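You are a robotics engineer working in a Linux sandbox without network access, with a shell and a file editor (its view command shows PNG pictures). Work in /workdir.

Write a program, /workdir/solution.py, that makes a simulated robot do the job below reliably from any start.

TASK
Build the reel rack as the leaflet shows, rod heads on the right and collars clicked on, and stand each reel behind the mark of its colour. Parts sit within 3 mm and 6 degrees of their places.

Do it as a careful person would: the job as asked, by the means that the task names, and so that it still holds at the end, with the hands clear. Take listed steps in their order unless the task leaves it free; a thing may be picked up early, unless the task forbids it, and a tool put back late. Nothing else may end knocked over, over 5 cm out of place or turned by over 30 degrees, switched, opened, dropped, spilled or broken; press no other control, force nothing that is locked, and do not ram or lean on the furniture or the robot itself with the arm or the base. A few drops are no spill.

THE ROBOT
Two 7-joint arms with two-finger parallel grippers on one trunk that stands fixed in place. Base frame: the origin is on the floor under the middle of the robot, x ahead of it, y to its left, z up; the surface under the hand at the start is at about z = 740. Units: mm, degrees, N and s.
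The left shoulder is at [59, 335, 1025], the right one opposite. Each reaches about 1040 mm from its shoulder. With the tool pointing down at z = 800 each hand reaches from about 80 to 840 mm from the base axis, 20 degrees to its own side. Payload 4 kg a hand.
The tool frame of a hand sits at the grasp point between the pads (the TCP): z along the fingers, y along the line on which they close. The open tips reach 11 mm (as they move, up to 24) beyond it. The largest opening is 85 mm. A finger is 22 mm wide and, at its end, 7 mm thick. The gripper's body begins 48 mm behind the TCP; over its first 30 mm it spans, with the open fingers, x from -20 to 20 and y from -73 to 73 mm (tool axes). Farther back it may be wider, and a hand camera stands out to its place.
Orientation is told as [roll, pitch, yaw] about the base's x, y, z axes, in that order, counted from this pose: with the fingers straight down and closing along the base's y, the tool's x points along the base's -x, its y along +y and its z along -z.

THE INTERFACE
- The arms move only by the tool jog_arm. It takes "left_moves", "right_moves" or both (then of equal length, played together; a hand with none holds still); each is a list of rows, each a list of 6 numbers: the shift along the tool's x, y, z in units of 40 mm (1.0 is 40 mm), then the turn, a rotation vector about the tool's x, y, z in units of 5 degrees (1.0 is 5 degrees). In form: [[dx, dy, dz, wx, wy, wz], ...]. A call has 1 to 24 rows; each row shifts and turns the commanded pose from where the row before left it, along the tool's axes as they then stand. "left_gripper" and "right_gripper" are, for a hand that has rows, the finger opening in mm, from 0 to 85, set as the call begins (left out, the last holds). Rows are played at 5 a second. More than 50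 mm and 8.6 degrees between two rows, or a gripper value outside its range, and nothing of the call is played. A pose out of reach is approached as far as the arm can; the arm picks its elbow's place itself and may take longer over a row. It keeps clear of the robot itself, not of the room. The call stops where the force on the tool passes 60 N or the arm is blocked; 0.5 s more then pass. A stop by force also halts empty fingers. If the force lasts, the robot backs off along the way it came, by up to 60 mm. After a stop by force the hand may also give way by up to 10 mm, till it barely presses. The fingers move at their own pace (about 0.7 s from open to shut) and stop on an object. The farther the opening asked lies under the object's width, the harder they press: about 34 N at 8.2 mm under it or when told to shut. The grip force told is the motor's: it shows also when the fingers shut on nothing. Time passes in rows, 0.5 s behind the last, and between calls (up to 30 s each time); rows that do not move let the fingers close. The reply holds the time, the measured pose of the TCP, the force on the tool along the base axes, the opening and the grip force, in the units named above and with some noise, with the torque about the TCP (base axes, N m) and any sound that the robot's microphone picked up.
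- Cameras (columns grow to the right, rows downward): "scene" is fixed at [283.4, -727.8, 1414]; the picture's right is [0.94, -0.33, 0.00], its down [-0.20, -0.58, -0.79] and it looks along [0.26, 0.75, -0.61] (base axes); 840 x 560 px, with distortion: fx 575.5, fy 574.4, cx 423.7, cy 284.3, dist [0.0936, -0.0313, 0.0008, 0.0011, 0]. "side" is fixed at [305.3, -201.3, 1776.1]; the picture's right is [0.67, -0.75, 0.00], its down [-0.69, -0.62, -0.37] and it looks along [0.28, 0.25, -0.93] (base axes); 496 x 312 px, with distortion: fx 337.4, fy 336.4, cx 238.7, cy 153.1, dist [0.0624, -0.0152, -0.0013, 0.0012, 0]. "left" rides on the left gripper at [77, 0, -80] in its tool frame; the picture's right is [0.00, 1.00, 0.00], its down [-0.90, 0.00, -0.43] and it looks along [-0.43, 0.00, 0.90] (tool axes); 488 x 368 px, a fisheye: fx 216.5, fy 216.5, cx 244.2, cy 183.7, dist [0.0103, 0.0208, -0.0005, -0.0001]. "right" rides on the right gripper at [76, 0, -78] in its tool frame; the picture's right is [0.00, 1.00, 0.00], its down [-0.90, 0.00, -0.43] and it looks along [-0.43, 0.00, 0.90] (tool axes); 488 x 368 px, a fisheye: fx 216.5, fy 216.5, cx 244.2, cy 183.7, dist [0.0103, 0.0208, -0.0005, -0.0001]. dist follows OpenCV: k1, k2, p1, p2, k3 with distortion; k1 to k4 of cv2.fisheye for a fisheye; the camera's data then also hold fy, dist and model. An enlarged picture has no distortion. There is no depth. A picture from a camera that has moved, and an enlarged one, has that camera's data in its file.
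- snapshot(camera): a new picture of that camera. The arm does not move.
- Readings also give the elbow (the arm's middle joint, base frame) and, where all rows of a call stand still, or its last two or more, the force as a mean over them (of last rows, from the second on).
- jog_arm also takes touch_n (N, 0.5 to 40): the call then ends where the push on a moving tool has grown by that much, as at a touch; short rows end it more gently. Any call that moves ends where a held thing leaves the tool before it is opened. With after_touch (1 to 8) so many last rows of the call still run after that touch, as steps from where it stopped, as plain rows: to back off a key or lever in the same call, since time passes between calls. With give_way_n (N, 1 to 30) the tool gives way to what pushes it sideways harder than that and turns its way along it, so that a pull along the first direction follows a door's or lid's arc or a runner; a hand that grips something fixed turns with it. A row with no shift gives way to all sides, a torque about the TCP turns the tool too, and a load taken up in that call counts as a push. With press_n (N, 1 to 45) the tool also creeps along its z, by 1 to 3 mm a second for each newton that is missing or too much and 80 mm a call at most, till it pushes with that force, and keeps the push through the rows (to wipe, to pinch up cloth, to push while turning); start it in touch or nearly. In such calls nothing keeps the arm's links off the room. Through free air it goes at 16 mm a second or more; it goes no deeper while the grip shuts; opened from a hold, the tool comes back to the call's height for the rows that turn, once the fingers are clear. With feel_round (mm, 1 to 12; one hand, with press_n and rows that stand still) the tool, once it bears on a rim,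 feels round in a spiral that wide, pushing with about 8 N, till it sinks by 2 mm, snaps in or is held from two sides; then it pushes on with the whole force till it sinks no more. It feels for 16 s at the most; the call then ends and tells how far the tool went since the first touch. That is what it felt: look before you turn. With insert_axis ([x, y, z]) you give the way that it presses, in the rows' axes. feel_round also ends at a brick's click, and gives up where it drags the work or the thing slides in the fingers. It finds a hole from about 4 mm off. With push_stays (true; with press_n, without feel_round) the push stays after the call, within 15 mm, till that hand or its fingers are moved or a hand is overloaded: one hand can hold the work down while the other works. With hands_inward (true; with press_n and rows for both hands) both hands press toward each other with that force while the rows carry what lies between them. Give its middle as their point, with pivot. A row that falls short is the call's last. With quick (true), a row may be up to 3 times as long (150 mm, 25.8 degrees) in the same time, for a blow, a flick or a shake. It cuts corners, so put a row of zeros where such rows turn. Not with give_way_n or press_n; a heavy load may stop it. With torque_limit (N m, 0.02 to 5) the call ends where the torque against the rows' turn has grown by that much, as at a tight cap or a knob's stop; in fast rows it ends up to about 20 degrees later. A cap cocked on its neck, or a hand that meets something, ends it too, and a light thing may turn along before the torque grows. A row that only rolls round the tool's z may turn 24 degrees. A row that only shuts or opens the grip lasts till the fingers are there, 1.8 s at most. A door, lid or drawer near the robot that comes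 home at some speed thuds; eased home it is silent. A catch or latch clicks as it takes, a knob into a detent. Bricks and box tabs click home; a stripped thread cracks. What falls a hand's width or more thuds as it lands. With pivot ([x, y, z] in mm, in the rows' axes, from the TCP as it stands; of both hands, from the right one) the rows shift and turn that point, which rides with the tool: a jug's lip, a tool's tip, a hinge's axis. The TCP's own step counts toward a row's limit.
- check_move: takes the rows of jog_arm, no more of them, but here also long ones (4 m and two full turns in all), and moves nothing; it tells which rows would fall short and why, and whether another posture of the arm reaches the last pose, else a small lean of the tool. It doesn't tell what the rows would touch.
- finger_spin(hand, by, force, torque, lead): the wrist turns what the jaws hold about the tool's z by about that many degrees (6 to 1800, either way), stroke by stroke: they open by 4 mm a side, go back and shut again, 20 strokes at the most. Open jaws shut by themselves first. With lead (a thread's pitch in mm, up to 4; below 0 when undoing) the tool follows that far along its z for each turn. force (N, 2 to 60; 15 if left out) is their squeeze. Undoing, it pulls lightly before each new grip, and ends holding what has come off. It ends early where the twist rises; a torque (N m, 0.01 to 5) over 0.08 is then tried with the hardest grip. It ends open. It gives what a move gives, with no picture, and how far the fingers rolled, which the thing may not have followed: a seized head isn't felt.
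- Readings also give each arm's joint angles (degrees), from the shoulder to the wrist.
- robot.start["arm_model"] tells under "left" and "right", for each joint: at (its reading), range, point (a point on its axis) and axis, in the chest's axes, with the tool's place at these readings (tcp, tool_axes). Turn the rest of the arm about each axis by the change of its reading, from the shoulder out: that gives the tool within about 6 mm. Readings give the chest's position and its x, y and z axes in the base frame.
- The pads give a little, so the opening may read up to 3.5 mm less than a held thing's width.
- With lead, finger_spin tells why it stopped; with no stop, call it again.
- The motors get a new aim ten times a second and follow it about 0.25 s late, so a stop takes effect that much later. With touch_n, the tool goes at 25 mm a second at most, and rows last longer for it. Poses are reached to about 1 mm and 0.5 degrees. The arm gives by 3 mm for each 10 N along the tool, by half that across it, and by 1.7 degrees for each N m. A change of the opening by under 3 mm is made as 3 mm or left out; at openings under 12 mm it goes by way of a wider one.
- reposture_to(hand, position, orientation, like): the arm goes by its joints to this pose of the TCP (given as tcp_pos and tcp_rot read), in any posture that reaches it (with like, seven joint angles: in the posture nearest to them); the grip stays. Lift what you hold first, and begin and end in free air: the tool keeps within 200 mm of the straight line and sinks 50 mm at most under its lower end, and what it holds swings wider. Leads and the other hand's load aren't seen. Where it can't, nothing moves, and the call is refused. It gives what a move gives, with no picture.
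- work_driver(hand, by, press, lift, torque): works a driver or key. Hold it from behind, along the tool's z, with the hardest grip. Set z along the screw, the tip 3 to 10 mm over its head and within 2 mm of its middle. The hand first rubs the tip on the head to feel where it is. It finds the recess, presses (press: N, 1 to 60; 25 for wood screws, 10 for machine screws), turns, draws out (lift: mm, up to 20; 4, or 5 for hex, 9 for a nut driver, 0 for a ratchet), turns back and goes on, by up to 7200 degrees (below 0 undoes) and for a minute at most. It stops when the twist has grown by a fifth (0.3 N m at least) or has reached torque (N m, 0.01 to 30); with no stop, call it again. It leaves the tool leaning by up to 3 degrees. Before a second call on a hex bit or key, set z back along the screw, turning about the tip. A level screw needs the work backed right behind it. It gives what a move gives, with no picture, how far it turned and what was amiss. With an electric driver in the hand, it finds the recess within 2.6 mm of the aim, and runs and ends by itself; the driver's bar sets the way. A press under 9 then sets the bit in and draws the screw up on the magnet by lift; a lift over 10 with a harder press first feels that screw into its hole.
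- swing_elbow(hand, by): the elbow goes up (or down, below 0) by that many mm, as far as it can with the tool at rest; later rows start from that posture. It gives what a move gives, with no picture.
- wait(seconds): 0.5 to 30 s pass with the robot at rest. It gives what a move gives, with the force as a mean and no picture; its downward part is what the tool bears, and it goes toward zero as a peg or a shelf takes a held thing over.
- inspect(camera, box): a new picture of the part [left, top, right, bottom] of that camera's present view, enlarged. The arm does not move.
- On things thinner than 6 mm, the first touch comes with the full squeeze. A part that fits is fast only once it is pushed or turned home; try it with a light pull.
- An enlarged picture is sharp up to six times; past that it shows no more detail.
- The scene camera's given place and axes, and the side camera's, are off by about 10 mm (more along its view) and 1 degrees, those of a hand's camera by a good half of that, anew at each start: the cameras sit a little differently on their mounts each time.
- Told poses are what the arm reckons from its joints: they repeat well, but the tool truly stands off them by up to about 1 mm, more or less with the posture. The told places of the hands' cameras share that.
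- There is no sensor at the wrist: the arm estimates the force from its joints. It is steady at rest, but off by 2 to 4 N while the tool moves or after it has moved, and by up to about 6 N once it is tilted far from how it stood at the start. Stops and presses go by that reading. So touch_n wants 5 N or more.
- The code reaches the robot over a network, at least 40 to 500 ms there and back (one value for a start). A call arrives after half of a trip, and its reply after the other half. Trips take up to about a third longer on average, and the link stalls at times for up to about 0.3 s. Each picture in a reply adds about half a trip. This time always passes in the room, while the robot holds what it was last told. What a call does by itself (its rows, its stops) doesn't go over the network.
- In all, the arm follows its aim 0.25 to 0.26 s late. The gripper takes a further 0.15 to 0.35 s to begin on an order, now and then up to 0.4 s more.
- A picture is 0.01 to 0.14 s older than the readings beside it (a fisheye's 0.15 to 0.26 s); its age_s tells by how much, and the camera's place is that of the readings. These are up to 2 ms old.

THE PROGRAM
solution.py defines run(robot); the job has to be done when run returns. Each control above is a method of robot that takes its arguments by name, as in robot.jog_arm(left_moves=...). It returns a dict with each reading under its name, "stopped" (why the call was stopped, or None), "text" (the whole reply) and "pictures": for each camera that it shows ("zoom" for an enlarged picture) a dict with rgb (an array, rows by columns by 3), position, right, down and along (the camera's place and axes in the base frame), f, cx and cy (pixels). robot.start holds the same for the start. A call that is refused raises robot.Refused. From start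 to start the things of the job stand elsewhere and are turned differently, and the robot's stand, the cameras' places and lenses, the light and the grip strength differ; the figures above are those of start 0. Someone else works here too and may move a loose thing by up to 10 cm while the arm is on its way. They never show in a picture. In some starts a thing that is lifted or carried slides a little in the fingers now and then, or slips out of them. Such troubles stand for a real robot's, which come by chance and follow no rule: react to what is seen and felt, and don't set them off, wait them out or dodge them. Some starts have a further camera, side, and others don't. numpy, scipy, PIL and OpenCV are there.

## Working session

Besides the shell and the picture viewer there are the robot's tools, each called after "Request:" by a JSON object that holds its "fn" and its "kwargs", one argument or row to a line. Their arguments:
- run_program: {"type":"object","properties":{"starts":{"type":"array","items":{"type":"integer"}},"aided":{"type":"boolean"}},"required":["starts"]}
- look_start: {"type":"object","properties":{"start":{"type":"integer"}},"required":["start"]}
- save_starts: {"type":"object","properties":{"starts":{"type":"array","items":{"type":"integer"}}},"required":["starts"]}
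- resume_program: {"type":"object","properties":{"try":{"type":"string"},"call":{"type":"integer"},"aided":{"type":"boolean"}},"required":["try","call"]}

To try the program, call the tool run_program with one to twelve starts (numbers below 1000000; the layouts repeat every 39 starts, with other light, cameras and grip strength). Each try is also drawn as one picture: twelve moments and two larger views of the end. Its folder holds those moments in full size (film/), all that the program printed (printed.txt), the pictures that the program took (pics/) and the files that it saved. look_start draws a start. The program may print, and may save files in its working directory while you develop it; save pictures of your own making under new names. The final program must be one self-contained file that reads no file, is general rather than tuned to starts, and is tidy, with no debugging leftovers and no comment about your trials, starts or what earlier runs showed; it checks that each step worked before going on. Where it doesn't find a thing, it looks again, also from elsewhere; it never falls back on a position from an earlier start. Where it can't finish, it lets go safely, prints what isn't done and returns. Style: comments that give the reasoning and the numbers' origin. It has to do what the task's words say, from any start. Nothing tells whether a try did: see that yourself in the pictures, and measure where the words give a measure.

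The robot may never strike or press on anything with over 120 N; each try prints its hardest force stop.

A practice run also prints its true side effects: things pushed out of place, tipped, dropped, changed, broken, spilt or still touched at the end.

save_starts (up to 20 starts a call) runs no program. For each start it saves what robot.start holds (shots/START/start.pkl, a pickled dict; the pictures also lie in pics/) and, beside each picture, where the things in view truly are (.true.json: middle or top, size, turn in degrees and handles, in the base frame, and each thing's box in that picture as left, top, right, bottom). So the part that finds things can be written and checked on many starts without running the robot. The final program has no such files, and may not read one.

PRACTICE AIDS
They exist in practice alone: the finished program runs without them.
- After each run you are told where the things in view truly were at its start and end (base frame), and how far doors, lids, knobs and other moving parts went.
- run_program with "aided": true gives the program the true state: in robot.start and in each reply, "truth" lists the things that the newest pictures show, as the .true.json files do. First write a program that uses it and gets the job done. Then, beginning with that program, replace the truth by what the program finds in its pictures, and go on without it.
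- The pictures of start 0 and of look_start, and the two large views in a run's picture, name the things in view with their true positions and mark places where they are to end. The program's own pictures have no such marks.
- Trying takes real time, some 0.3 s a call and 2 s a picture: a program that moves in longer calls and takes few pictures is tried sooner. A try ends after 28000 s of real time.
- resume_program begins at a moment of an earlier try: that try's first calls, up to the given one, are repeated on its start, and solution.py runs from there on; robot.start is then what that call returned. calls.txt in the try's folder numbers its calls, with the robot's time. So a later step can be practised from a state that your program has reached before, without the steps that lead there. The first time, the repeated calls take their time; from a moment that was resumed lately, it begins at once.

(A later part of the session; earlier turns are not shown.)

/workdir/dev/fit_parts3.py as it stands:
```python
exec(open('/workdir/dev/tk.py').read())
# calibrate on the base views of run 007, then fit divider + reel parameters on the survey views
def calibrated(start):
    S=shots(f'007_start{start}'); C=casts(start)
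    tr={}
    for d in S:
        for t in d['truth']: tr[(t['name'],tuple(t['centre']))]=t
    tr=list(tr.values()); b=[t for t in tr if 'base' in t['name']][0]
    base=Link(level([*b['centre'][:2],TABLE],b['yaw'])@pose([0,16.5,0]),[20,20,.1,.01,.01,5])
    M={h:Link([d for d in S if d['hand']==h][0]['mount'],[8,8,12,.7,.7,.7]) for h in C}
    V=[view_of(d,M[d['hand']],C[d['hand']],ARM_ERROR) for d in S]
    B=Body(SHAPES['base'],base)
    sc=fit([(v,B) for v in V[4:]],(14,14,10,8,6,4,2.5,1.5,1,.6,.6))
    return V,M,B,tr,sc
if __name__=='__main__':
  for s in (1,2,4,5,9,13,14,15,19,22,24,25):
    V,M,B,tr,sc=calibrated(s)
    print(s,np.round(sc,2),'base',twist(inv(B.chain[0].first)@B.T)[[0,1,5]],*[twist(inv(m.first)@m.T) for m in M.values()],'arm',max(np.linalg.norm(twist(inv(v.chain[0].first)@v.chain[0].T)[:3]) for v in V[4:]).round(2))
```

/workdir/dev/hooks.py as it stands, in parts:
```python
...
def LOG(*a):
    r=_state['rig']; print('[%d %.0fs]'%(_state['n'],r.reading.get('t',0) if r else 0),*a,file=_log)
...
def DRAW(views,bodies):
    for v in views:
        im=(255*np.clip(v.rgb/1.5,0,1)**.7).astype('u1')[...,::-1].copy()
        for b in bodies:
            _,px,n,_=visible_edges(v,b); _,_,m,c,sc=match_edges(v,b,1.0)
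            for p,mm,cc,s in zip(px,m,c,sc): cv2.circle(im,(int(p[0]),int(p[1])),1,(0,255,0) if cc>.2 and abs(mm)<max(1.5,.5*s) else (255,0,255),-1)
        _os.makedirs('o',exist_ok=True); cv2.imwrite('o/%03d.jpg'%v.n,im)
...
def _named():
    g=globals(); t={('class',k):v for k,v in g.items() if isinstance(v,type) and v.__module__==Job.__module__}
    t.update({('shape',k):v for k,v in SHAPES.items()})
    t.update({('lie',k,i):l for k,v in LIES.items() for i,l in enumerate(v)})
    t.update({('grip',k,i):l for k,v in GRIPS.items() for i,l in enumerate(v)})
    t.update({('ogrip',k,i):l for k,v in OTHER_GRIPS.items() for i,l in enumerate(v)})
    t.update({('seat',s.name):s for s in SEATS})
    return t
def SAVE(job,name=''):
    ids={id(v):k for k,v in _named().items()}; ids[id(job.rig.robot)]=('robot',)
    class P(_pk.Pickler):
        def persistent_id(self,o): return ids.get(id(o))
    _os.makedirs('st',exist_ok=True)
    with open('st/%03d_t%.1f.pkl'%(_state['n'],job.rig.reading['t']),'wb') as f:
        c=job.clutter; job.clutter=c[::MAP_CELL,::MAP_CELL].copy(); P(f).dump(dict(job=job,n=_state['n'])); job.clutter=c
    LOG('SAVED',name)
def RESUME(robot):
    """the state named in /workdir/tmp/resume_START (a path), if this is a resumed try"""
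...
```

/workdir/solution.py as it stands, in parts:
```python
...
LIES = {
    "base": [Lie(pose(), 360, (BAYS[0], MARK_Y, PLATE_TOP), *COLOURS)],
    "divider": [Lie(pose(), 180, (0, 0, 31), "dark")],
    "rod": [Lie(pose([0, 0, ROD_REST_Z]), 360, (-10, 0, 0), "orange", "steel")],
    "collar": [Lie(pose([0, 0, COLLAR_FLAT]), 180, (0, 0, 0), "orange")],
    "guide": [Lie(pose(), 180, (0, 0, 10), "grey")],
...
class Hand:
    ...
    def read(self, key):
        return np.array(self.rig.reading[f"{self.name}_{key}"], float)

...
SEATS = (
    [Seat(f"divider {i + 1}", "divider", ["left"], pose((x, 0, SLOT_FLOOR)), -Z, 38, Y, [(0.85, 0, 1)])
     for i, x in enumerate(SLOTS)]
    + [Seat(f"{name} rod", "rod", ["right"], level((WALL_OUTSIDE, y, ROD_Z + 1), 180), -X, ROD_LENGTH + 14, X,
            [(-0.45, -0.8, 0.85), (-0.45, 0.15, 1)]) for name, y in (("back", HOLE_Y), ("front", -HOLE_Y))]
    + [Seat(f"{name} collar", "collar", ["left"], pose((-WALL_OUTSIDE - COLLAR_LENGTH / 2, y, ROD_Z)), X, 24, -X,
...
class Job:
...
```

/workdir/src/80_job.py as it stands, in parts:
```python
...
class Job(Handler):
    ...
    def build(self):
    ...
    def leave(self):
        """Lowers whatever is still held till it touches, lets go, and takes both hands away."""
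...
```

```bash
cd /workdir; cat src/70_bench.py src/75_handle.py
```

```text
# ----------------------------------------------------------------------------
# Knowing the table, and getting about over it
# ----------------------------------------------------------------------------

HEADROOM = 9.5  # mm over whatever a hand or its load passes
KIT = {**dict.fromkeys(COLOURS, 1), "rod": 2, "divider": 5, "guide": 1, "collar": 2}  # easiest to tell first
PLATE = box([-93, 93], [-91, 58], [PLATE_TOP])


class Bench:
    """Where everything is, how the hands get round it, and how they look at it."""

    def __init__(self, robot):
        self.rig = Rig(robot)
        self.rack, self.load = None, None
        self.loose, self.fitted = [], {}
        self.disturbed = set()  # the kinds that may no longer lie as they were laid out
        self.clutter = np.full(MAP_SIZE, TABLE + 110, np.float32)  # until surveyed: as high as the reels

    def assembly(self):
        held = self.load and self.load.part
        return [self.rack, *self.fitted.values()] if self.rack and self.rack is not held else []

    def still_loose(self, kind):
        return KIT[kind] - sum(body.kind == kind for body in self.fitted.values())

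    def relief(self, margin, without=None):
        return Relief(self.clutter, [body for body in self.loose + self.assembly() if body is not without], margin)

    def crowded(self, hand, poses):
        other = self.rig.other(hand).body()
        return any(overlap(hand.body(T), other, 30.0) for T in poses[::-3])

    def make_room(self, hand, poses):
        if self.crowded(hand, poses):
            if self.load and self.load.hand is not hand:
                raise Setback("the hands are in each other's way")
            self.park(self.rig.other(hand))

    def hop(self, hand, goal, gap):
        """The goals that lead an empty hand straight to the goal or, if anything is in the way, just over it."""
        line = np.array([hand.aim] + hand.path([goal], 8.0))
        lack = HEADROOM - self.relief(8).clearance(swept(line, make_hand(round(max(hand.gap, gap))).skin))
        height = (line[:, 2, 3] + lack).max()
        return [shifted(T, Z * max(height - T[2, 3], 0)) for T in (hand.aim, goal) if lack.max() > 0] + [goal]

    def travel(self, hand, goal, gap):
        """Goes to the goal. Fingers that stand between things are lifted out before they open."""
        goals = self.hop(hand, goal, gap)
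        self.make_room(hand, hand.path(goals, FAST))
        if len(goals) > 1 and gap > hand.gap + 5:
            hand.move(goals.pop(0))
        hand.move(*goals, grip=gap, rest=1)

    def park(self, hand):
        at = np.array([400, hand.side * 430, 1020])
        if np.linalg.norm(hand.T[:3, 3] - at) > 5:
            goal = tool_down(at, heading(at - hand.shoulder) + np.clip(hand.winding(hand.aim), 60, 300))
            hand.move(*self.hop(hand, goal, hand.gap))

    def carry(self, goal):
        """Takes the load to the goal, slowly and by the way on which it would fall least far: over the table if it can."""
        load, hand, relief = self.load, self.load.hand, self.relief(8)
        held, fingers = apply(load.in_hand, load.shape.skin), make_hand(round(hand.gap)).skin
        start, end = hand.aim[:2, 3], goal[:2, 3]

        def route(via, turning, stride=1):
            """The turning poses along two straight legs, each as low as it may be, and the legs' length."""
            poses, legs = np.array([hand.aim] + turning), np.cumsum(np.linalg.norm([0 * via, via - start, end - via], axis=1))
            for axis in (0, 1):
                poses[:, axis, 3] = np.interp(np.linspace(0, legs[-1], len(poses)), legs, [start[axis], via[axis], end[axis]])
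            poses[:, 2, 3] += HEADROOM - np.minimum(relief.clearance(swept(poses, fingers[::stride])),
                                                    relief.clearance(swept(poses, held[::stride])) - load.sag)
            return poses, legs[-1]

        def risk(via, turning=hand.path([goal], FAST, rows=40)):
            poses, length = route(via, turning, 5)
            fall = swept(poses, held[::5])[..., 2].min(1) - TABLE
            return length * np.mean(fall ** 2) + 1e9 * sum(not hand.can_take(T) for T in poses[::8])

        low, high = np.minimum(start, end) - 180, np.maximum(start, end) + 180
        vias = [(start + end) / 2, *grid(*map(np.arange, low, high, (45, 45))).reshape(-1, 2)]
        via = min(vias, key=risk)
        length = np.linalg.norm(via - start) + np.linalg.norm(end - via)
        poses, _ = route(via, hand.path([goal], FAST, rows=int(length / CARRY) + 1))
        # It rises a row before it has to, and no faster than it goes; it doesn't dip under a high goal at the end.
        heights, rows = ndimage.maximum_filter1d(poses[:, 2, 3], 3), np.arange(len(poses))
        heights[-1] = max(heights[-1], goal[2, 3])
        poses[:, 2, 3] = (heights - CARRY * np.abs(rows - rows[:, None])).max(1)
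        rise, sink = (np.linspace(a, b, 2 + int(apart(a, b)[0] / CARRY)) for a, b in ((hand.aim, poses[0]), (poses[-1], goal)))
        self.make_room(hand, poses)
        LOG('carry', load.kind, 'via', via, 'length %.0f' % length, 'fall', (swept(poses, held)[..., 2].min(1) - TABLE).round()[::3])
        self.rig.play({hand: [*rise[1:], *poses, *sink, goal]})

    def look(self, hand, points, margin=10.0):
        view = hand.photograph(points, margin)
        view.screens += self.assembly() + ([self.load] if self.load else [])
        return view

    def watch(self, hand, points, toward_eye, distances=(300, 350, 400, 450), margin=10.0):
        """Photographs the points from about that direction, with the least awkward pose of the hand."""
        target, mount, relief, choices = (points.min(0) + points.max(0)) / 2, hand.mount.T, self.relief(15), []
        for detour in (np.zeros(3), *(angle * way for angle in (12, 24) for way in (X, -X, Y, -Y))):
            ray = -Rotation.from_rotvec(detour, degrees=True).apply(unit(toward_eye))
            for yaw in range(0, 360, 15):
                upright = tool_down((0, 0, 0), yaw)[:3, :3]
                swing = Rotation.align_vectors(ray, upright @ mount[:3, 2])[0].as_rotvec(degrees=True)
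                lean = max(np.linalg.norm(swing) - 10, 0)  # 10 degrees off the camera's axis is clear of the fingers
                axes = turn(swing, lean) @ upright
                for distance in distances:
                    T = pose(target - distance * ray - axes @ mount[:3, 3], axes)
                    if lean < 35 and hand.can_take(T):
                        swivel = abs(hand.winding(T) - hand.winding(hand.aim))
                        choices.append((lean + 3 * np.linalg.norm(detour) + 0.1 * swivel + 0.2 * distance, T))
        for _, T in sorted(choices, key=lambda choice: choice[0]):
            if relief.clearance(apply(T, make_hand(85).skin)) > 15 and not (
                    self.load and (self.crowded(hand, [T]) or self.crowded(hand, hand.path(self.hop(hand, T, 85), FAST)))):
                self.travel(hand, T, 85)
                return self.look(hand, points, margin)
        raise Setback(f"the {hand.name} hand has nowhere to watch from")

    def wide_views(self, thorough=False):
        """Four pictures from 300 mm up that cover the table; if thorough, four more from nearer and farther."""
        views = []
        for hand in self.rig.hands:
            if hand.T[2, 3] < 1000 or hand.side * hand.T[1, 3] < 0:
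                self.park(hand)
        for x, *ys in [(540, 130, -370), (540, 370, -130)] + thorough * [(400, 220, -220), (660, 220, -220)]:
            self.rig.move_both(*([tool_down((x, y, 1040), 90 * np.sign(y))] for y in ys), rest=1,
                               grips=dict.fromkeys(self.rig.hands, 85))
            for hand, y in zip(self.rig.hands, ys):
                views.append(hand.photograph(box([x - 270, x + 310], [y - 220 * hand.side, y + 180 * hand.side], [TABLE]), 0))
        return views

    def survey(self, views):
        """Finds the rack, all parts that are still loose, and what else stands about."""
        self.follow_rack(views)
        table, self.loose = Survey(views), []
        for kind in KIT:
            if self.still_loose(kind):
                lies = list(dict.fromkeys([AS_DELIVERED[kind]] + LIES[kind] * (kind in self.disturbed)))
                self.loose += table.parts(lies, self.still_loose(kind), self.assembly() + self.loose)
        self.clutter = table.clutter(self.assembly() + self.loose)
        LOG('survey', [(p.kind, p.lie.steps, *p.middle.round().tolist(), round(float(p.merit), 2)) for p in self.loose], 'rack', self.rack.middle)
        return table

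    def follow_rack(self, views):
        """Finds the rack again, wherever it has gone."""
        for view in views:
            view.screens = view.hands + self.assembly() + ([self.load] if self.load else [])
        before = self.rack.T
        if refine(self.rack, views).merit < 0.75:
            self.rack.rest_at(before)
            trials = []
            for T in [before] + [T for view in views for T in guesses(view, self.rack.lie, WORK_AREA, 2)]:
                self.rack.rest_at(T)
                trials.append((refine(self.rack, views, (8, 6, 4, 3, 2, 1.2, 0.8)).merit, self.rack.T))
            merit, T = max(trials, key=lambda trial: trial[0])
            self.rack.rest_at(T if merit > 0.4 else before)
            if merit <= 0.4:
                raise Setback("the rack is not in sight")
        self.rack.rest_at(self.rack.T)

    def align(self, views):
        """Fits the rack to close pictures. The first one counts as told; the others may err as their arms do."""
        self.rack.rest_at(self.rack.T)
        before = self.rack.T
        for view in views[1:]:
            view.chain[0].sigma = 2 * np.array(ARM_ERROR)
        agreements = fit([(view, self.rack) for view in views], (6, 4, 2.5, 1.5, 1, 0.6))
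        LOG('align', np.round(agreements, 2), twist(inv(before) @ self.rack.T))
        for view in views:
            view.chain[0].sigma = None
        if max(agreements) < 0.6:
            self.rack.rest_at(before)
            raise Setback("the rack is not where it was")

    def calibrate(self):
        """Finds the base, and from three pictures of it with each hand turned differently, where the cameras
        truly sit on the hands (up to 16 mm off their told places) and how the two arms' reckonings differ."""
        for hand in self.rig.hands:
            hand.mount.T = hand.told_mount
        wide = self.wide_views(thorough="base" in self.disturbed)
        base, views = find_base(wide, WORK_AREA), []
        if base is None:
            raise Setback("the base is not in sight")
        middle = base.middle * [1, 1, 0] + Z * TABLE
        for hand in self.rig.hands[::-1]:
            self.park(self.rig.other(hand))
            for winding in (90, 180, 270)[::hand.side]:
                T = tool_down(middle + 175 * Z, heading(middle - hand.shoulder) + winding) @ pose((-45, 0, 0))
                hand.move(hand.within_reach(T, middle), rest=1)
                views.append(hand.photograph(base.points, 20))
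                seen, tool = find_base(views[-1:], middle[:2] + [[-170], [170]]), views[-1].chain[0]
                if seen is None:
                    raise Setback("the base has moved")
                tool.T, tool.sigma = base.T @ inv(seen.T) @ tool.T, np.array(ARM_ERROR)
        rack = Part(base.lie, level((*base.T[:2, 3], TABLE), heading(base.T[:3, 0])), [30, 30, 0.1, 0.02, 0.02, 8])
        for hand in self.rig.hands:
            hand.mount.sigma = np.array([8, 8, 12, 0.7, 0.7, 0.7])
        agreements = fit([(view, rack) for view in views], (2, 2, 1.5, 1, 1, 0.6))
        for hand in self.rig.hands:
            hand.mount.sigma = None
        if min(agreements) < 0.75 or max(apart(view.chain[0].first, view.chain[0].T)[0] for view in views) > 3:
            raise Setback("the pictures of the base don't agree")
        for hand in self.rig.hands:
            tools = [view.chain[0] for view in views if view.chain[1] is hand.mount]
            error = np.mean([apply(tool.T @ inv(tool.first), middle) - middle for tool in tools], 0)
            hand.offset, hand.aim = hand.offset + error, shifted(hand.aim, error)
            LOG('offset', hand.name, hand.offset, np.round(agreements, 2))
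        self.rack = Part(base.lie, rack.T)
        self.survey(wide)


# ----------------------------------------------------------------------------
# Picking parts up and laying them down
# ----------------------------------------------------------------------------

GUARD = 9.0  # N: a touch that ends a careful move; the reading drifts by up to 4 N


class Handler(Bench):
    def __init__(self, robot):
        super().__init__(robot)
        self.in_work = None  # the part or the load that was handled last

    def plan(self, part, grips, hands, suits):
        """The best load that a hand can make of the part: in reach, upright, clear of all else, fit for its purpose."""
        reliefs = [self.relief(margin, without=part) for margin in (0, 2, 5)]
        choices = [(angle_between(tool[:3, 2], -Z) + 2 * rank + 0.01 * hand.stretch(tool) + 0.02 * abs(hand.winding(tool) - 180),
                    hand, grip, tool) for rank, grip in enumerate(grips) for tool in grip.tools(part.T) for hand in hands
                   if hand.can_take(tool) and hand.can_take(backed_off(tool, 40))]
        best, least = None, np.inf
        for cost, hand, grip, tool in sorted(choices, key=lambda choice: choice[0]):
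            if cost >= least:
                break
            points = swept([backed_off(tool, back) for back in (0, 15, 40)], make_hand(grip.opening).skin)
            tight = sum(relief.clearance(points).min() < 0 for relief in reliefs)
            load = Load(hand, part, grip, tool)
            if tight < 3 and cost + 8 * tight ** 2 < least and suits(load):
                best, least = load, cost + 8 * tight ** 2
        return best

    def find_again(self, part, view):
        """Updates the part from a close picture. A collar is told, and its ends apart, by its seam."""
        view.screens = [body for body in view.screens if body is not part]
        anchor = apply(part.chain[0].T, part.lie.anchor)
        others = [other for other in self.loose if other is not part]
        turns = (0, 45, 90, 135) if part.kind == "collar" else (0,)  # its outline is nearly round
        found = [seen for seen in find([part.lie], [view], anchor[:2] + [[-24], [24]], 3, turns)
                 if seen.merit > CLOSE_MERIT[part.kind] and not any(overlap(seen, other, -3.0) for other in others)]
        if not found:
            raise Setback(f"the {part.kind} is no longer where it was")
        T = found[0].chain[0].T
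        if part.kind == "collar" and part.lie.steps == 0:
            ends = (T, T @ level((0, 0, 0), 180))
            depths = [seam_depth(view, end @ part.lie.T) for end in ends]
            LOG('seam', np.round(depths, 3))
            if max(depths) < 0.03:  # a seam is a tenth darker, and grain a hundredth
                raise Setback("what looked like a collar has no seam")
            T = ends[np.argmax(depths)]
        part.rest_at(T)
        LOG('find_again', part.kind, 'merit %.2f' % found[0].merit, part.middle, 'yaw %.1f' % heading(part.T[:3, 0]), 'true', TRUE(part.kind, part.middle))
        DRAW([view], [part])

    def pick(self, part, plan):
        """Looks at the part from above its grasp and again from just before it, then takes it.
        Tells whether the plan gave a grasp on the part as it turned out to lie."""
        self.in_work, load = part, plan()
        for _ in range(3):
            if load is None:
                return False
            hand, before = load.hand, load
            hover = hand.within_reach(backed_off(load.grasp, HOVER), part.middle)
            lack = HEADROOM - self.relief(8).clearance(apply(hover, make_hand(85).skin))
            self.travel(hand, shifted(hover, Z * max(lack, 0)), 85)
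            self.find_again(part, self.look(hand, part.points, 25))
            load = plan()
            if load and load.hand is hand and apart(before.grasp, load.grasp)[1] < 20:
                break
        else:
            return False
        tool, grip = load.grasp, load.grip
        LOG('grasp', hand.name, twist(inv(tool_down(tool[:3, 3], lean_and_yaw(tool)[1])) @ tool)[3:], 'width', grip.width)
        depth = finger_tip(grip.width) - apply(load.in_hand, part.shape.skin)[:, 2].min()
        hand.set_grip(grip.opening)
        self.travel(hand, backed_off(tool, min(depth + 14, 70)), grip.opening)
        if part.kind != "rod" and agreement(self.look(hand, part.points), part, 2.0) < 0.35:
            raise Setback(f"the {part.kind} has moved")
        if hand.move(tool, step=SLOW, rest=1, touch_n=GUARD):
            raise Setback(f"the fingers met something on the way to the {part.kind}")
        hand.set_grip(0)
        if not -4 < hand.gap - grip.width < 2:  # the pads give a little
            raise Setback(f"the fingers closed to {hand.gap:.1f} mm on the {part.kind}")
        self.in_work = self.load = load
        self.loose = [other for other in self.loose if other is not part]
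        return True

    def release(self):
        """Opens no wider than the part's neighbours allow, and draws back to where the camera sees it."""
        load, hand = self.load, self.load.hand
        self.in_work, self.load = Part(load.part.lie, load.T @ inv(load.part.lie.T)), None
        hand.set_grip(min(load.grip.opening, hand.gap + (4 if load.kind in COLOURS else 8)))
        hand.resync()
        hand.move(backed_off(hand.aim, 30), step=2 * SLOW)
        hand.move(hand.within_reach(backed_off(hand.aim, HOVER - 30), self.in_work.middle), rest=1)

    def laying(self, load, places):
        """The most upright pose of the tool that lays the load at one of the places, and that place; or None."""
        choices = [(angle_between(tool[:3, 2], -Z) + 0.05 * abs(load.hand.winding(tool) - 180) + 0.2 * rank, tool, place)
                   for rank, place in enumerate(places) for tool in load.tools_for(place.T, load.kind in ROLLING)
                   if load.hand.can_take(tool) and load.hand.can_take(backed_off(tool, 40))]
        relief = choices and self.relief(5, without=load.part)
        for _, tool, place in sorted(choices, key=lambda choice: choice[0]):
            if relief.clearance(apply(tool, make_hand(load.grip.opening).skin)) > 0:
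                return tool, place
        return None

    def set_down(self, tool, place):
        """Lowers the load onto the table by touch. A hand that is relieved of the base's 7 N feels that, too."""
        hand, part = self.load.hand, self.load.part
        self.carry(shifted(tool, Z * (HEADROOM + self.load.sag)))
        hand.move(shifted(tool, -0.5 * Z), step=3.0, rest=1, touch_n=GUARD + 6 * (part is self.rack))
        self.release()
        if part is self.rack:
            part.rest_at(place.T)
        else:
            self.loose.append(place)

    def study(self, kind, site):
        """The parts of a kind that lie near the site in any way, as two close pictures show them."""
        reach = 60 + np.ptp(SHAPES[kind].skin, axis=0).max() / 2
        points = [*site[:2], TABLE + 20] + box([-reach, reach], [-reach, reach], [0])
        hand = self.rig.left if site[1] > -100 else self.rig.right
        views = [self.watch(hand, points, eye) for eye in ((-0.1, 0.5 * hand.side, 1), (-0.45, -0.35 * hand.side, 1))]
        found = find_fallen(kind, views, site[:2] + [[-reach], [reach]])
        LOG('study', kind, site, [(p.lie.steps, p.middle.round(), round(float(p.merit), 2)) for p in found], 'true', TRUE(kind, site))
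        DRAW(views, found[:1])
        others = [other for other in self.assembly() + self.loose if other.kind != kind or other not in self.loose]
        return [part for part in found if part.merit > CLOSE_MERIT[kind] + 0.1 and part.points[:, 2].min() > TABLE - 4
                and not any(overlap(part, other, -9 if other is self.rack else -5) for other in others)]
```

```bash
cd /workdir; cat src/80_job.py
```

```text
# ----------------------------------------------------------------------------
# Building the rack
# ----------------------------------------------------------------------------

TRIES = 7  # for each step


class Job(Handler):
    def __init__(self, robot):
        super().__init__(robot)
        self.placed = self.checked = False
        self.retreat = None   # where a hand that is pushing a part home would draw back to
        self.clicked = set()  # the collars that were heard to snap
        self.suspects = []    # kinds and places of the parts that have to be looked for closely

    # ---- the base

    def rack_place(self):
        """A place before the robot, marks toward it, with room for the hands to bring rods and collars."""
        now = self.relief(14, without=self.rack)
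        later = Relief(self.clutter, [part for part in self.loose if part.kind != "divider"], 6)
        footprint = grid(np.arange(-93, 94, 6), np.arange(-91, 59, 6), [1]).reshape(-1, 3)
        lanes = grid(np.arange(-160, 345, 6), np.arange(-60, 61, 6), [12]).reshape(-1, 3)
        spots = grid(np.arange(350, 560, 10), np.arange(-260, 60, 10), [TABLE]).reshape(-1, 3)
        for spot in spots[np.argsort(np.hypot(2 * (spots[:, 0] - 420), spots[:, 1] + 100))]:
            T = level(spot, -90)
            if now.clearance(apply(T, footprint)) > 0 and later.clearance(apply(T, lanes)) > 0:
                return Part(self.rack.lie, T)
        raise Setback("there is no room to build the rack")

    def bring_base(self):
        places = [self.rack_place()]
        if not self.load and not self.pick(self.rack, lambda: self.plan(
                self.rack, GRIPS["base"], self.rig.hands, lambda load: self.laying(load, places))):
            raise Setback("there is no good grasp on the base")
        hand, laying = self.load.hand, self.laying(self.load, places)
        if laying is None:
            raise Setback("the base's place is out of reach")
        self.set_down(*laying)
        hand.set_grip(85)
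        self.find_again(self.rack, self.look(hand, self.rack.points, 25))
        if apart(self.rack.T, places[0].T)[1] > 5:
            raise Setback("the base has turned in the fingers")
        self.placed = True

    # ---- fetching a part for its seat

    def seat_tool(self, load, seat, back=0.0):
        """The tool's pose that has the load so far before its seat."""
        tools = load.tools_for(self.rack.T @ seat.T, load.kind in ROUND)
        tool = max(tools, key=lambda T: T[:3, 0] @ self.rack.T[:3, :3] @ seat.camera)
        return shifted(tool, -back * self.rack.T[:3, :3] @ seat.way)

    def suits(self, load, seat):
        """Whether the hand can put its load into the seat, and keeps off the rack with it."""
        hand, tool = load.hand, self.seat_tool(load, seat)
        return (hand.name == seat.hand and load.grip in GRIPS[seat.kind] and angle_between(tool[:3, 2], -Z) < 36
                and hand.can_take(tool) and hand.can_take(self.seat_tool(load, seat, seat.standoff))
                and not any(overlap(hand.body(tool, load.grip.width), body, 0.7) for body in self.assembly()))

    def plan_for(self, part, seat):
        return self.plan(part, GRIPS[part.kind], [getattr(self.rig, seat.hand)], lambda load: self.suits(load, seat))

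    def plan_relay(self, part, places):
        grips = OTHER_GRIPS.get(part.kind, []) + GRIPS[part.kind]
        return self.plan(part, grips, self.rig.hands, lambda load: self.laying(load, places))

    def resting_places(self, part, seat, steps):
        """Free places where the part could lie so many steps from upright, and be taken on from there."""
        onward = self.resting_places(part, seat, steps - 1) if steps else None
        relief, places = self.relief(45, without=part), []
        spots = grid(np.arange(340, 640, 40), np.arange(-380, 380, 40), [TABLE]).reshape(-1, 3)
        handy = (500, 110) if seat.hand == "left" else (540, -330)
        for spot in spots[np.argsort(np.linalg.norm(spots[:, :2] - handy, axis=1))][:40]:
            for yaw in heading((self.rack.T @ seat.T)[:3, 0]) + np.array([0, 45, -45, 90, -90, 135, -135, 180]):
                place = Part(LIES[part.kind][steps], level(spot, yaw))
                if (len(places) < 12 and relief.clearance(place.points + Z) > 0
                        and (self.plan_relay(place, onward) if steps else self.plan_for(place, seat))):
                    places.append(place)
        return places

    def fetch(self, seat):
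        """Takes the nearest part for the seat. One that can't be taken as the seat needs is first laid on a free
        spot, and turned over on the way if it has fallen."""
        parts = sorted((part for part in self.loose if part.kind == seat.kind),
                       key=lambda part: np.hypot(*((part.middle - self.rack.middle)[:2] * [0.5, 1])))
        if not parts:
            raise Setback(f"no {seat.kind} is in sight")
        for part in parts[:self.still_loose(seat.kind)]:
            for _ in range(5):
                if self.pick(part, lambda: self.plan_for(part, seat)):
                    return
                places = self.resting_places(part, seat, max(part.lie.steps - 1, 0))
                if not self.pick(part, lambda: self.plan_relay(part, places)):
                    break
                tool, part = self.laying(self.load, places)
                self.set_down(tool, part)
        raise Setback(f"there is no good grasp on the {seat.kind}")

    def put_aside(self, seat):
        for steps in range(len(LIES[seat.kind])):
            laying = self.laying(self.load, self.resting_places(self.load.part, seat, steps))
            if laying:
                return self.set_down(*laying)
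        raise Setback(f"there is no free spot for the {seat.kind}")

    # ---- putting a part into its seat

    def approach(self, seat):
        """Brings the load before its seat. Dividers and reels come from behind, in their own plane:
        if one slips there, it doesn't fall across the others."""
        load, hand = self.load, self.load.hand
        lane = seat.lane * self.rack.T[:3, 1]
        behind = shifted(self.seat_tool(load, seat, seat.standoff), lane)
        points = apply(behind @ load.in_hand, load.shape.skin)
        if not seat.lane or not hand.can_take(behind) or self.relief(8).clearance(points) < HEADROOM:
            return self.carry(self.seat_tool(load, seat, seat.standoff))
        self.carry(behind)
        self.align([self.look(hand, apply(self.rack.T, PLATE), 0)])
        goal = self.seat_tool(load, seat, seat.standoff)
        self.make_room(hand, [goal])
        hand.move(shifted(goal, lane), goal, step=CARRY, rest=1)

    def measure(self, seat):
        """Finds the rack, and how the load lies in the fingers, in the same pictures of both hands."""
        load, hand, plate = self.load, self.load.hand, apply(self.rack.T, PLATE)
        self.rack.rest_at(self.rack.T)
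        rack_before, load_before = self.rack.T, load.T
        views = [] if load.kind == "rod" else [self.look(hand, load.points) if load.kind == "collar" else self.look(hand, plate, 0)]
        reach = 90 if load.kind in COLOURS + ("guide",) else 70
        points = plate if load.kind == "collar" else apply(load.T, seat.leads).mean(0) + box([-reach, reach], [-reach, reach], [0])
        for eye in seat.eyes:
            views.append(self.watch(self.rig.other(hand), points, self.rack.T[:3, :3] @ eye))
            views[-1].chain[0].sigma = np.array(ARM_ERROR) * (1 if load.kind == "collar" else 2)
        rack_seen = fit([(view, self.rack) for view in views], (9, 6, 4, 2.5, 1.5, 1, 0.6))
        if load.kind == "rod":
            for view in views:
                view.screens = view.hands + self.loose
            T, gleam = locate_shaft(views, load.T)
            load.seen_at(T)
            load_seen = [2 * gleam]  # a gleam stands out by 0.4 or more
        else:
            load_seen = fit([(view, body) for body in (load, self.rack) for view in views],
                            (9, 9, 6, 4, 2.5, 1.5, 1, 0.6), {self.rack: 1.5})[:len(views)]
        LOG('measure', seat.name, np.round(rack_seen, 2), np.round(load_seen, 2), 'slide', twist(inv(load.chain[1].first) @ load.chain[1].T), 'rack', twist(inv(rack_before) @ self.rack.T))
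        DRAW(views, [self.rack, load])
        if max(rack_seen) < 0.65 or max(load_seen) < 0.5:
            self.rack.rest_at(rack_before)
            load.seen_at(load_before)
            raise Setback("the rack is not where it was" if max(rack_seen) < 0.65 else f"the {seat.name} is not held as it was")

    def line_up(self, seat):
        """Holds the load just before its seat, and corrects till the pictures ask for little more."""
        load, hand = self.load, self.load.hand
        if apart(hand.T, self.seat_tool(load, seat, seat.standoff))[0] > 15:
            self.approach(seat)
        for _ in range(3):
            self.measure(seat)
            if not self.suits(load, seat):
                raise Setback(f"the {seat.name} can't go in as it is held")
            goal = self.seat_tool(load, seat, seat.standoff)
            shift, angle = apart(hand.T, goal)
            hand.settle(goal, apply(load.in_hand, seat.leads))
            if shift < 5 and angle < 2.5:
                return
        raise Setback(f"the {seat.name} doesn't come to rest before its seat")

    def brace(self, seat):
        """Sets the free hand's fingers behind what the push would drive away: the left wall or the rod's head."""
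        hand, out = self.rig.other(self.load.hand), self.rack.T[:3, :3] @ seat.way
        x, y, gap = (-WALL_OUTSIDE - 11.5, 0, 22) if seat.kind == "rod" else (WALL_OUTSIDE + HEAD_LENGTH + 11.5, seat.T[1, 3], 0)
        tool = tool_down(apply(self.rack.T, (x, y, ROD_Z - 7 + finger_tip(gap))), heading(-out))
        self.travel(hand, shifted(tool, 22 * out), gap)
        hand.move(tool, step=3.0, rest=1, touch_n=GUARD)

    def push_home(self, seat):
        load, hand = self.load, self.load.hand
        tool, way = self.seat_tool(load, seat), self.rack.T[:3, :3] @ seat.way
        sideways = seat.way[2] == 0
        home = shifted(hand.aim, way * ((tool[:3, 3] - hand.aim[:3, 3]) @ way))

        def short():
            return (home[:3, 3] - hand.T[:3, 3]) @ way

        self.retreat = shifted(home, -seat.standoff * way)
        if sideways:
            self.brace(seat)
        hand.move(shifted(home, (3.5 if sideways else 1.5) * way), step=4.0, rest=1, touch_n=6 if load.kind in COLOURS else GUARD + 3)
        LOG('short %.1f' % short(), 'side', twist(inv(tool) @ hand.T))
        if load.kind not in ROUND and 4 < short() < 12:  # it stands on the slot's rim or on the pegs
            hand.move(rest=2, press_n=12, feel_round=3, insert_axis=(way @ hand.aim[:3, :3]).tolist(), pressing=True)
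            hand.resync()
            LOG('felt round, short %.1f' % short(), 'side', twist(inv(tool) @ hand.T))
        if short() > (8 if load.kind == "collar" else 4):
            raise Setback(f"the {seat.name} did not go in")
        if load.kind == "collar":
            self.click_on(way)
            self.clicked.add(seat.name)
        elif load.kind not in ROUND:
            hand.move(shifted(hand.aim, 8 * way), hand.aim, step=1.5, pressing=True)  # about 20 N
        LOG('pushed %.1f' % short())
        self.retreat = None
        self.release()
        if sideways:
            other = self.rig.other(hand)
            other.move(shifted(other.T, 15 * way), step=SLOW)

    def click_on(self, way):
        """Squeezes the collar and the rod together between both hands. It snaps at about 26 N, and the arms give
        by 6 mm for each 10 N."""
        left, right = self.rig.hands
        slack = {left: left.aim, right: right.aim}
        for depth in range(11, 28, 4):
            self.rig.move_both([shifted(slack[left], depth * way)], [shifted(slack[right], -depth * way)], 2.0, rest=2, pressing=True)
            snapped = "snap" in str(self.rig.reading.get("heard"))
            LOG('squeeze', depth, left.read("force"), right.read("force"), snapped)
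            if snapped or abs(left.read("force") @ way) > 40:
                break
        self.rig.move_both([slack[left]], [slack[right]], SLOW, rest=1, pressing=True)
        if not snapped:
            raise Setback("the collar did not click")

    def sits(self, seat, views):
        """Whether aligned pictures show the seat's part in it; None if they show too little of that place."""
        body = Body(SHAPES[seat.kind], Link(self.rack.T), Link(seat.T, [2] * 6))
        for view in views:
            view.screens = view.hands + [self.rack] + [other for other in self.fitted.values() if other.seat is not seat]
        views = [view for view in views if len(visible_edges(view, body)[0]) > 12]
        if not views:
            return None
        agreements = fit([(view, body) for view in views])
        LOG('sits', seat.name, np.round(agreements, 2), twist(inv(seat.T) @ body.chain[1].T), 'true', TRUE(seat.kind, body.middle))
        DRAW(views, [self.rack, body])
        return max(agreements) > 0.5 and (seat.holds(body.chain[1].T) or seat.name in self.clicked)

    def fill(self, seat):
        if self.load and not self.suits(self.load, seat):
            self.put_aside(seat)
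        if self.load is None:
            self.fetch(seat)
        load, hand = self.load, self.load.hand
        depth, *off = apply(inv(self.rack.T @ seat.T), load.T[:3, 3])
        if seat.way[2] == 0 and -depth < seat.standoff - 11 and np.hypot(*off) < 12:
            hand.move(self.seat_tool(load, seat, -depth), step=2.0, rest=1, pressing=True)  # it is already part way in
        else:
            self.line_up(seat)
        self.push_home(seat)
        hand.set_grip(85)
        points = Fitted(seat, self.rack).points
        views = [self.look(hand, np.vstack([points, self.rack.points]), 0)]
        if seat.way[2]:
            views.append(self.look(self.rig.other(hand), points, 25))
        for view in views:
            view.screens.append(Fitted(seat, self.rack))
        self.align(views)
        if not self.sits(seat, views):
            raise Setback(f"the {seat.name} does not sit right")
        self.fitted[seat.name] = Fitted(seat, self.rack)

    def check_rack(self):
        """Looks at the rack from both sides, and gives the seats whose parts have left them."""
        points = np.vstack([body.points for body in self.assembly()])
        views = [self.watch(hand, points, self.rack.T[:3, :3] @ (-0.6 * hand.side, -0.3, 1), (350, 400, 450))
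                 for hand in self.rig.hands]
        self.align(views)
        locked = any(body.kind == "rod" for body in self.fitted.values())  # then the dividers can't come out
        return [body.seat for body in self.fitted.values()
                if not (locked and body.kind == "divider") and self.sits(body.seat, views) is False]

    def finish(self):
        if self.check_rack():
            raise Setback("a part has left its seat")
        self.checked = True

    # ---- getting over setbacks

    def withdraw(self):
        """Gets both hands out from between things. A part that is still held stays in the fingers."""
        if self.load and not self.load.hand.pinching:
            self.load = None
        if self.in_work and not self.load and self.in_work.kind != "base":
            self.suspects.append((self.in_work.kind, self.in_work.middle))
            self.in_work = None
        for hand in self.rig.hands:
            hand.resync()
        for hand in self.rig.hands:
            if self.load and self.load.hand is hand:
                if self.retreat is not None:
                    hand.move(self.retreat, step=SLOW, rest=1)
            elif hand.T[2, 3] < TABLE + 200:
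                if hand.pinching:
                    hand.set_grip(hand.gap + 8)
                hand.move(hand.within_reach(backed_off(hand.aim, 40), hand.aim[:3, 3]), step=2 * SLOW)
        self.retreat = None

    def recover(self, seat, count):
        """After the first setback with a part in hand, only the rack is looked for; after the second, the part is
        laid down. Without a load, the whole table is looked at afresh."""
        self.withdraw()
        if self.load and seat:
            other = self.rig.other(self.load.hand)
            self.park(other)
            self.follow_rack([self.watch(other, self.rack.points, (0, 0.6 * other.side, 1), (400, 450, 500), 110)])
            if count % 2 == 0:
                self.put_aside(seat)
                self.withdraw()
        if self.load or not self.rack:
            return
        views = self.wide_views(thorough=count > 1)
        table = self.survey(views)
        if self.fitted:
            for gone in self.check_rack():
                self.suspects.append((gone.kind, self.fitted.pop(gone.name).middle))
        for kind, site in self.suspects[-3:]:
            self.account_for(kind, site)
        self.suspects = [(kind, site) for kind, site in self.suspects[-3:] if self.missing(kind)]
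        self.clutter = table.clutter(self.assembly() + self.loose)

    def missing(self, kind):
        return sum(part.kind == kind for part in self.loose) < self.still_loose(kind)

    def account_for(self, kind, site):
        """Looks closely for a part that was last seen at the site. It may have fallen into its seat."""
        nearest = min((part.middle for part in self.loose if part.kind == kind), default=site,
                      key=lambda middle: np.linalg.norm((middle - site)[:2]))
        if not self.missing(kind) and np.linalg.norm((nearest - site)[:2]) < 150:
            site = nearest
        for part in self.study(kind, site):
            self.loose = [other for other in self.loose if other.kind != kind or not overlap(part, other, 3.0)]
            seats = [seat for seat in SEATS if seat.kind == kind and seat.name not in self.fitted
                     and seat.holds(inv(self.rack.T) @ part.T) and (kind != "collar" or seat.name in self.clicked)]
            if seats:
                self.fitted[seats[0].name] = Fitted(seats[0], self.rack)
            elif self.missing(kind) or kind == "collar":
                self.loose.append(part)

    def next_step(self):
        """The name, the seat and the method of what is to be done next, or None."""
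        if self.rack is None:
            return "finding the parts", None, self.calibrate
        if not self.placed:
            return "placing the base", None, self.bring_base
        for seat in SEATS:
            if seat.name not in self.fitted:
                return seat.name, seat, lambda: self.fill(seat)
        return None if self.checked else ("the last check", None, self.finish)

    def build(self):
        setbacks, shaken = collections.Counter(), False
        while step := self.next_step():
            name, seat, method = step
            try:
                if shaken:
                    self.recover(seat, setbacks[name])
                else:
                    SAVE(self, name)
                    method()
                    self.in_work = None
                shaken = False
            except Setback as setback:
                print(f"{name}: {setback}")
                LOG('SETBACK', name, setback)
                setbacks[name] += 1
                shaken = True
                self.disturbed.add(seat.kind if seat else "base")
                if setbacks[name] == TRIES:
                    return

    def leave(self):
        """Lowers whatever is still held till it touches, lets go, and takes both hands away."""
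        self.withdraw()
        if self.load:
            hand = self.load.hand
            hand.move(shifted(hand.aim, Z * (TABLE - self.load.points[:, 2].min())), step=3.0, touch_n=GUARD)
            self.release()
        for hand in self.rig.hands:
            self.park(hand)


def run(robot):
    job = Job(robot)
    try:
        job.build()
    finally:
        try:
            job.leave()
        except Setback as setback:
            print(f"the hands could not be taken away: {setback}")
    undone = [seat.name for seat in SEATS if seat.name not in job.fitted] + ["the last check"] * (not job.checked)
    print("Not done: " + ", ".join(undone) if undone else "The rack is built and the reels stand in it.")
```

```bash
cd /workdir; python3 - <<'E'
s=open('dev/hooks.py').read()
s=s.replace("    t.update({('grip',k,i)","    t.update({('deliv',k):v for k,v in AS_DELIVERED.items() if v not in LIES[k]})\n    t.update({('grip',k,i)")
s=s.replace("    LOG('SAVED',name)","    LOG('=====',name,'cpu %.0f'%_tm.process_time())")
s=s.replace("        c=job.clutter;","        c=job.clutter;")
open('dev/hooks.py','w').write(s)
E
cat > dev/exp_job.py <<'E'
def run(robot):
    job=RESUME(robot)
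    try:
        if job is None: job=Job(robot)
        _state['job']=job
        try: job.build()
        finally: job.leave()
        print('undone',[s.name for s in SEATS if s.name not in job.fitted],'checked',job.checked)
    except Exception as e:
        LOG(_tb.format_exc()); print('FAIL',_state['n'],repr(e)[:200])
    print('cpu %.0f'%_tm.process_time())
E
cat > dev/build.sh <<'E'
#!/bin/bash
# build.sh [extra dev files...]: no argument gives the final file
cd /workdir
if [ $# -eq 0 ]; then cat src/*.py | grep -vE '^\s*(LOG|DRAW|SAVE)\(' > solution.py; else cat src/*.py dev/hooks.py "$@" > solution.py; fi
python3 -m py_compile solution.py && wc -l solution.py
E
cat > src/00_doc.py <<'E'
"""Builds the reel rack as its leaflet shows, and stands the four reels in it.

The hands' cameras are calibrated on the rack's base. From then on every part is found by fitting its shape to the
edges in enlarged pictures. The base is brought before the robot with its marks toward it. Each further part is
picked up, measured in the fingers together with the rack, pushed into its seat by touch, and looked at there.
After any setback the hands draw back, the table is surveyed again, and the step is done anew.
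"""

E
dev/build.sh dev/exp_job.py; cat dev/tk.py | head -60; cat dev/data.py; python3 -m pyflakes solution.py 2>&1 | head
```

```text
1956 solution.py
# dev toolkit: loads src pieces
import sys; sys.path.insert(0,'/workdir/dev')
from data import *
from PIL import Image, ImageDraw
load_src(globals()); PIXEL_CENTRE=0.5
def casts(start):
    st=pickle.load(open(f'/workdir/shots/{start}/start.pkl','rb')); return {h:colour_cast(st['pictures'][h]['rgb']) for h in('left','right')}
def view_of(d,mount=None,cast=None,sigma=None):
    tool=Link(d['tool'],sigma); v=View(d,d['cast'] if cast is None else cast,[tool,mount or Link(d['mount'])],[Body(make_hand(round(d['gap']),False),tool),Body(make_hand(round(d['other'][1])),Link(d['other'][0]))]); v.d=d; return v
def tool_of(r,h): return pose(r[h+'_tcp_pos'],Rotation.from_euler('xyz',r[h+'_tcp_rot'],degrees=True).as_matrix()@POINT_DOWN)
def cam_of(p):
    u,_,vt=np.linalg.svd(np.c_[p['right'],p['down'],p['along']]); return pose(p['position'],u@vt)
def overlay(view,bodies,k=2,gamma=0.7):
    im=Image.fromarray((255*(np.clip(view.rgb/1.5,0,1))**gamma).astype('u1')).resize((view.size[0]*k,view.size[1]*k),Image.BICUBIC); D=ImageDraw.Draw(im)
    for b in bodies:
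        _,px,n,_=visible_edges(view,b); _,_,m,c,sc=match_edges(view,b,1.0)
        for p,mm,cc,s in zip((px+0.5-PIXEL_CENTRE)*k,m,c,sc):
            D.ellipse([p[0]-1,p[1]-1,p[0]+1,p[1]+1],fill=(0,255,0) if cc>.2 and abs(mm)<max(1.5,.5*s) else (255,0,255))
    return im
def mont(ims,cols,w=None):
    w=w or ims[0].size[0]; h=int(w*ims[0].size[1]/ims[0].size[0]); M=Image.new('RGB',(cols*w,h*((len(ims)+cols-1)//cols)))
    for i,a in enumerate(ims): M.paste(a.resize((w,h),Image.LANCZOS),((i%cols)*w,(i//cols)*h))
    return M
def fit_params(make,par,free,pairs_of,iters=4,reach=1.0):
    """alternating Gauss-Newton on shape parameters, with the links marginalised"""
    for it in range(iters):
        sh=make(par); pairs=pairs_of(sh); sc=fit(pairs,(reach,max(.6,reach*.6)))
        links=list({id(l):l for p in pairs for b in p for l in b.chain if l.sigma is not None}.values()); ix={id(l):6*i for i,l in enumerate(links)}
        n=6*len(links); Js=[];ms=[];ws=[]
        shs=[]
        for k in free:
            q=dict(par); q[k]+=1e-3; shs.append(make(q))
        for v,b in pairs:
            pts,rates,m,c,s=match_edges(v,b,reach)
            J=np.zeros((len(pts),n+len(free)))
            for sg,mv in((1,b),(-1,v)):
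                for l,mo in mv.motions(pts): J[:,ix[id(l)]:ix[id(l)]+6]+=sg*np.einsum('nij,nj->ni',mo,rates)
            key=[k for k in sh if sh[k] is b.shape] if isinstance(sh,dict) else [None]
            if key and len(pts):
                from scipy.spatial import cKDTree
                loc=apply(inv(b.T),pts)
                for i,s2 in enumerate(shs):
                    s2=s2[key[0]] if key[0] is not None else s2
                    d,j=cKDTree(s2.samples[:,:3]).query(loc)
                    dd=np.where(d[:,None]<0.02,(s2.samples[j,:3]-loc)/1e-3,0)
                    J[:,n+i]=((dd@b.T[:3,:3].T)*rates).sum(1)
            Js.append(J);ms.append(m);ws.append(c/(1+(m/np.maximum(1,.3*reach*s))**2)**2)
        J=np.vstack(Js);m=np.concatenate(ms);w=np.concatenate(ws)
        st=np.r_[np.concatenate([l.sigma for l in links])**-2.,[1/9.]*len(free)]
        dr=np.r_[np.concatenate([twist(inv(l.first)@l.T) for l in links]),[0]*len(free)]
        H=J.T*w@J+np.diag(st); x=np.linalg.solve(H,J.T@(w*m)-st*dr); sd=np.sqrt(np.diag(np.linalg.inv(H)))[n:]
        for l in links: l.T=l.T@from_twist(x[ix[id(l)]:ix[id(l)]+6])
        for i,k in enumerate(free): par[k]+=x[n+i]
    print('rms px %.2f'%np.sqrt((w*m*m).sum()/w.sum()),'agree',np.round(sc,2))
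    print(' '.join('%s=%.2f(%.2f)'%(k,par[k],s) for k,s in zip(free,sd)))
    return pairs
np.set_printoptions(precision=2,suppress=True,linewidth=200)
# loads saved photographs of a run as Views (dev only)
import pickle,glob,os,sys
import numpy as np, cv2
cv2.setNumThreads(1)
np.set_printoptions(precision=2,suppress=True,linewidth=200)
def load_src(g,names=None):
    for f in sorted(glob.glob('/workdir/src/*.py')):
        exec(compile(open(f).read(),f,'exec'),g)
def shots(run):
    out=[]
    for f in sorted(glob.glob(f'/workdir/runs/{run}/v/*.pkl')):
        d=pickle.load(open(f,'rb')); d['rgb']=cv2.imread(f[:-3]+'png')[...,::-1].copy(); d['n']=int(os.path.basename(f)[:-4]); out.append(d)
    return out
python3.13: No module named pyflakes
```

```bash
cd /workdir; cat dev/list.py; ls shots/3 shots/3/pics; python3 -c "
import json;d=json.load(open('shots/3/pics/000_scene.true.json'))
for t in (d if isinstance(d,list) else d.get('things',d)): print({k:v for k,v in t.items() if k!='box'})" | cut -c1-260; ls runs; cat dev/test_survey.py
```

```text
import pickle, json, glob, os, numpy as np
from PIL import Image
for s in range(26):
    st=pickle.load(open(f'shots/{s}/start.pkl','rb'))
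    th={}
    for f in glob.glob(f'shots/{s}/pics/*.true.json'):
        for t in json.load(open(f))['things']:
            th[(t['name'],tuple(t.get('centre',[0])))]=t
    print('---',s,list(st['pictures']), st['left_tcp_pos'], st['right_tcp_pos'], st['chest position'], st['pictures']['scene']['position'])
    o={}
    for (n,c),t in sorted(th.items()):
        o.setdefault(n,[]).append('(%d,%d,%d|%d%s)'%(*c,t['yaw'],'' if t['tilt'] in (0,90) else ' t%d'%t['tilt']))
    print('; '.join(k.split()[-1 if 'reel'!=k.split()[-1] else 0]+' '+''.join(v) for k,v in o.items()))
shots/3:
pics
start.pkl

shots/3/pics:
000_left.json
000_left.png
000_left.true.json
000_right.json
000_right.png
000_right.true.json
000_scene.json
000_scene.png
000_scene.true.json
000_side.json
000_side.png
000_side.true.json
{'name': 'reel rack base', 'centre': [461.0, -25.0, 763.0], 'size': [186.0, 149.0, 46.0], 'yaw': 147.0, 'tilt': 0, 'foot_top_z': [740.0, 786.0]}
{'name': 'black divider', 'centre': [541.0, 364.0, 771.0], 'size': [12.0, 104.0, 62.0], 'yaw': -96.0, 'tilt': 0, 'foot_top_z': [740.0, 802.0]}
{'name': 'black divider', 'centre': [467.0, 274.0, 771.0], 'size': [12.0, 104.0, 62.0], 'yaw': -92.0, 'tilt': 0, 'foot_top_z': [740.0, 802.0]}
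{'name': 'black divider', 'centre': [536.0, 234.0, 771.0], 'size': [12.0, 104.0, 62.0], 'yaw': -89.0, 'tilt': 0, 'foot_top_z': [740.0, 802.0]}
{'name': 'black divider', 'centre': [407.0, 143.0, 771.0], 'size': [12.0, 104.0, 62.0], 'yaw': -127.0, 'tilt': 0, 'foot_top_z': [740.0, 802.0]}
{'name': 'black divider', 'centre': [564.0, 121.0, 771.0], 'size': [12.0, 104.0, 62.0], 'yaw': -81.0, 'tilt': 0, 'foot_top_z': [740.0, 802.0]}
{'name': 'steel rod', 'centre': [626.0, -294.0, 758.0], 'size': [18.0, 18.0, 217.0], 'yaw': 0.0, 'tilt': 90, 'foot_top_z': [749.0, 767.0]}
{'name': 'steel rod', 'centre': [676.0, -292.0, 758.0], 'size': [18.0, 18.0, 217.0], 'yaw': 0.0, 'tilt': 90, 'foot_top_z': [749.0, 767.0]}
{'name': 'grey tape guide', 'centre': [637.0, -28.0, 750.0], 'size': [164.0, 14.0, 20.0], 'yaw': -93.0, 'tilt': 0, 'foot_top_z': [740.0, 760.0]}
{'name': 'blue reel', 'centre': [688.0, 337.0, 793.0], 'size': [102.0, 102.0, 20.0], 'yaw': 41.0, 'tilt': 90, 'foot_top_z': [742.0, 844.0]}
{'name': 'yellow reel', 'centre': [693.0, 287.0, 793.0], 'size': [102.0, 102.0, 20.0], 'yaw': 41.0, 'tilt': 90, 'foot_top_z': [742.0, 844.0]}
{'name': 'red reel', 'centre': [697.0, 236.0, 793.0], 'size': [102.0, 102.0, 20.0], 'yaw': 41.0, 'tilt': 90, 'foot_top_z': [742.0, 844.0]}
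{'name': 'green reel', 'centre': [701.0, 186.0, 793.0], 'size': [102.0, 102.0, 20.0], 'yaw': 41.0, 'tilt': 90, 'foot_top_z': [742.0, 844.0]}
{'name': 'orange collar', 'centre': [701.0, 124.0, 749.0], 'size': [17.0, 20.0, 17.0], 'yaw': 81.0, 'tilt': 90, 'foot_top_z': [740.0, 757.0]}
{'name': 'orange collar', 'centre': [678.0, -49.0, 749.0], 'size': [17.0, 20.0, 17.0], 'yaw': 103.0, 'tilt': 90, 'foot_top_z': [740.0, 757.0]}
{'name': 'rod rest', 'centre': [651.0, -294.0, 750.0], 'size': [140.0, 84.0, 20.0], 'yaw': -88.0, 'tilt': 0, 'foot_top_z': [740.0, 760.0]}
002_start0
004_start0
005_start0
006_start0
006_start6
007_start1
007_start13
007_start14
007_start15
007_start19
007_start2
007_start22
007_start24
007_start25
007_start4
007_start5
007_start9
008_start1
009_start1
009_start4
010_start0
010_start2
010_start4
010_start5
011_start5
012_start5
013_start0
013_start2
013_start3
013_start4
013_start5
013_start6
exec(open('/workdir/dev/fit_parts3.py').read().split("if __name__")[0])
import time
ims=[]
for s in [int(a) for a in sys.argv[2:]]:
    V,M,B,tr,sc=calibrated(s); V=V[:4]; B.kind='base'
    for m in M.values(): m.sigma=None
    for v in V: v.chain[0].sigma=None
    t0=time.process_time()
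    S=Survey(V,{**dict.fromkeys(COLOURS,1),'rod':2,'divider':5,'guide':1,'collar':2},[B])
    bad=[(p.kind,*p.middle[:2].round().astype(int).tolist()) for p in S.parts if min(np.linalg.norm(p.middle-t['centre']) for t in tr if p.kind in t['name'])>8 and not(p.kind=='collar' and p.middle[1]>320)]
    miss=[t['name'] for t in tr if any(k in t['name'] for k in(' reel','steel','divider','guide','collar')) and min(np.linalg.norm(p.middle-t['centre']) for p in S.parts)>8]
    print(s,'%.1fs'%(time.process_time()-t0),'bad',bad,'miss',miss,'edge',200+4*np.argmax(S.bare[:,100:200].mean(1)>.5))
    c=S.clutter-TABLE; r=Relief(S.clutter*0+TABLE,S.parts+[B],0).top-TABLE
    im=np.dstack([(c>0)*80+c*.58,(r>0)*80+r,S.bare.repeat(4,0).repeat(4,1)*70]).clip(0,255).astype('u1')[::-1,::-1]
    ims.append(Image.fromarray(im))
mont(ims,3,600).save(sys.argv[1])
```

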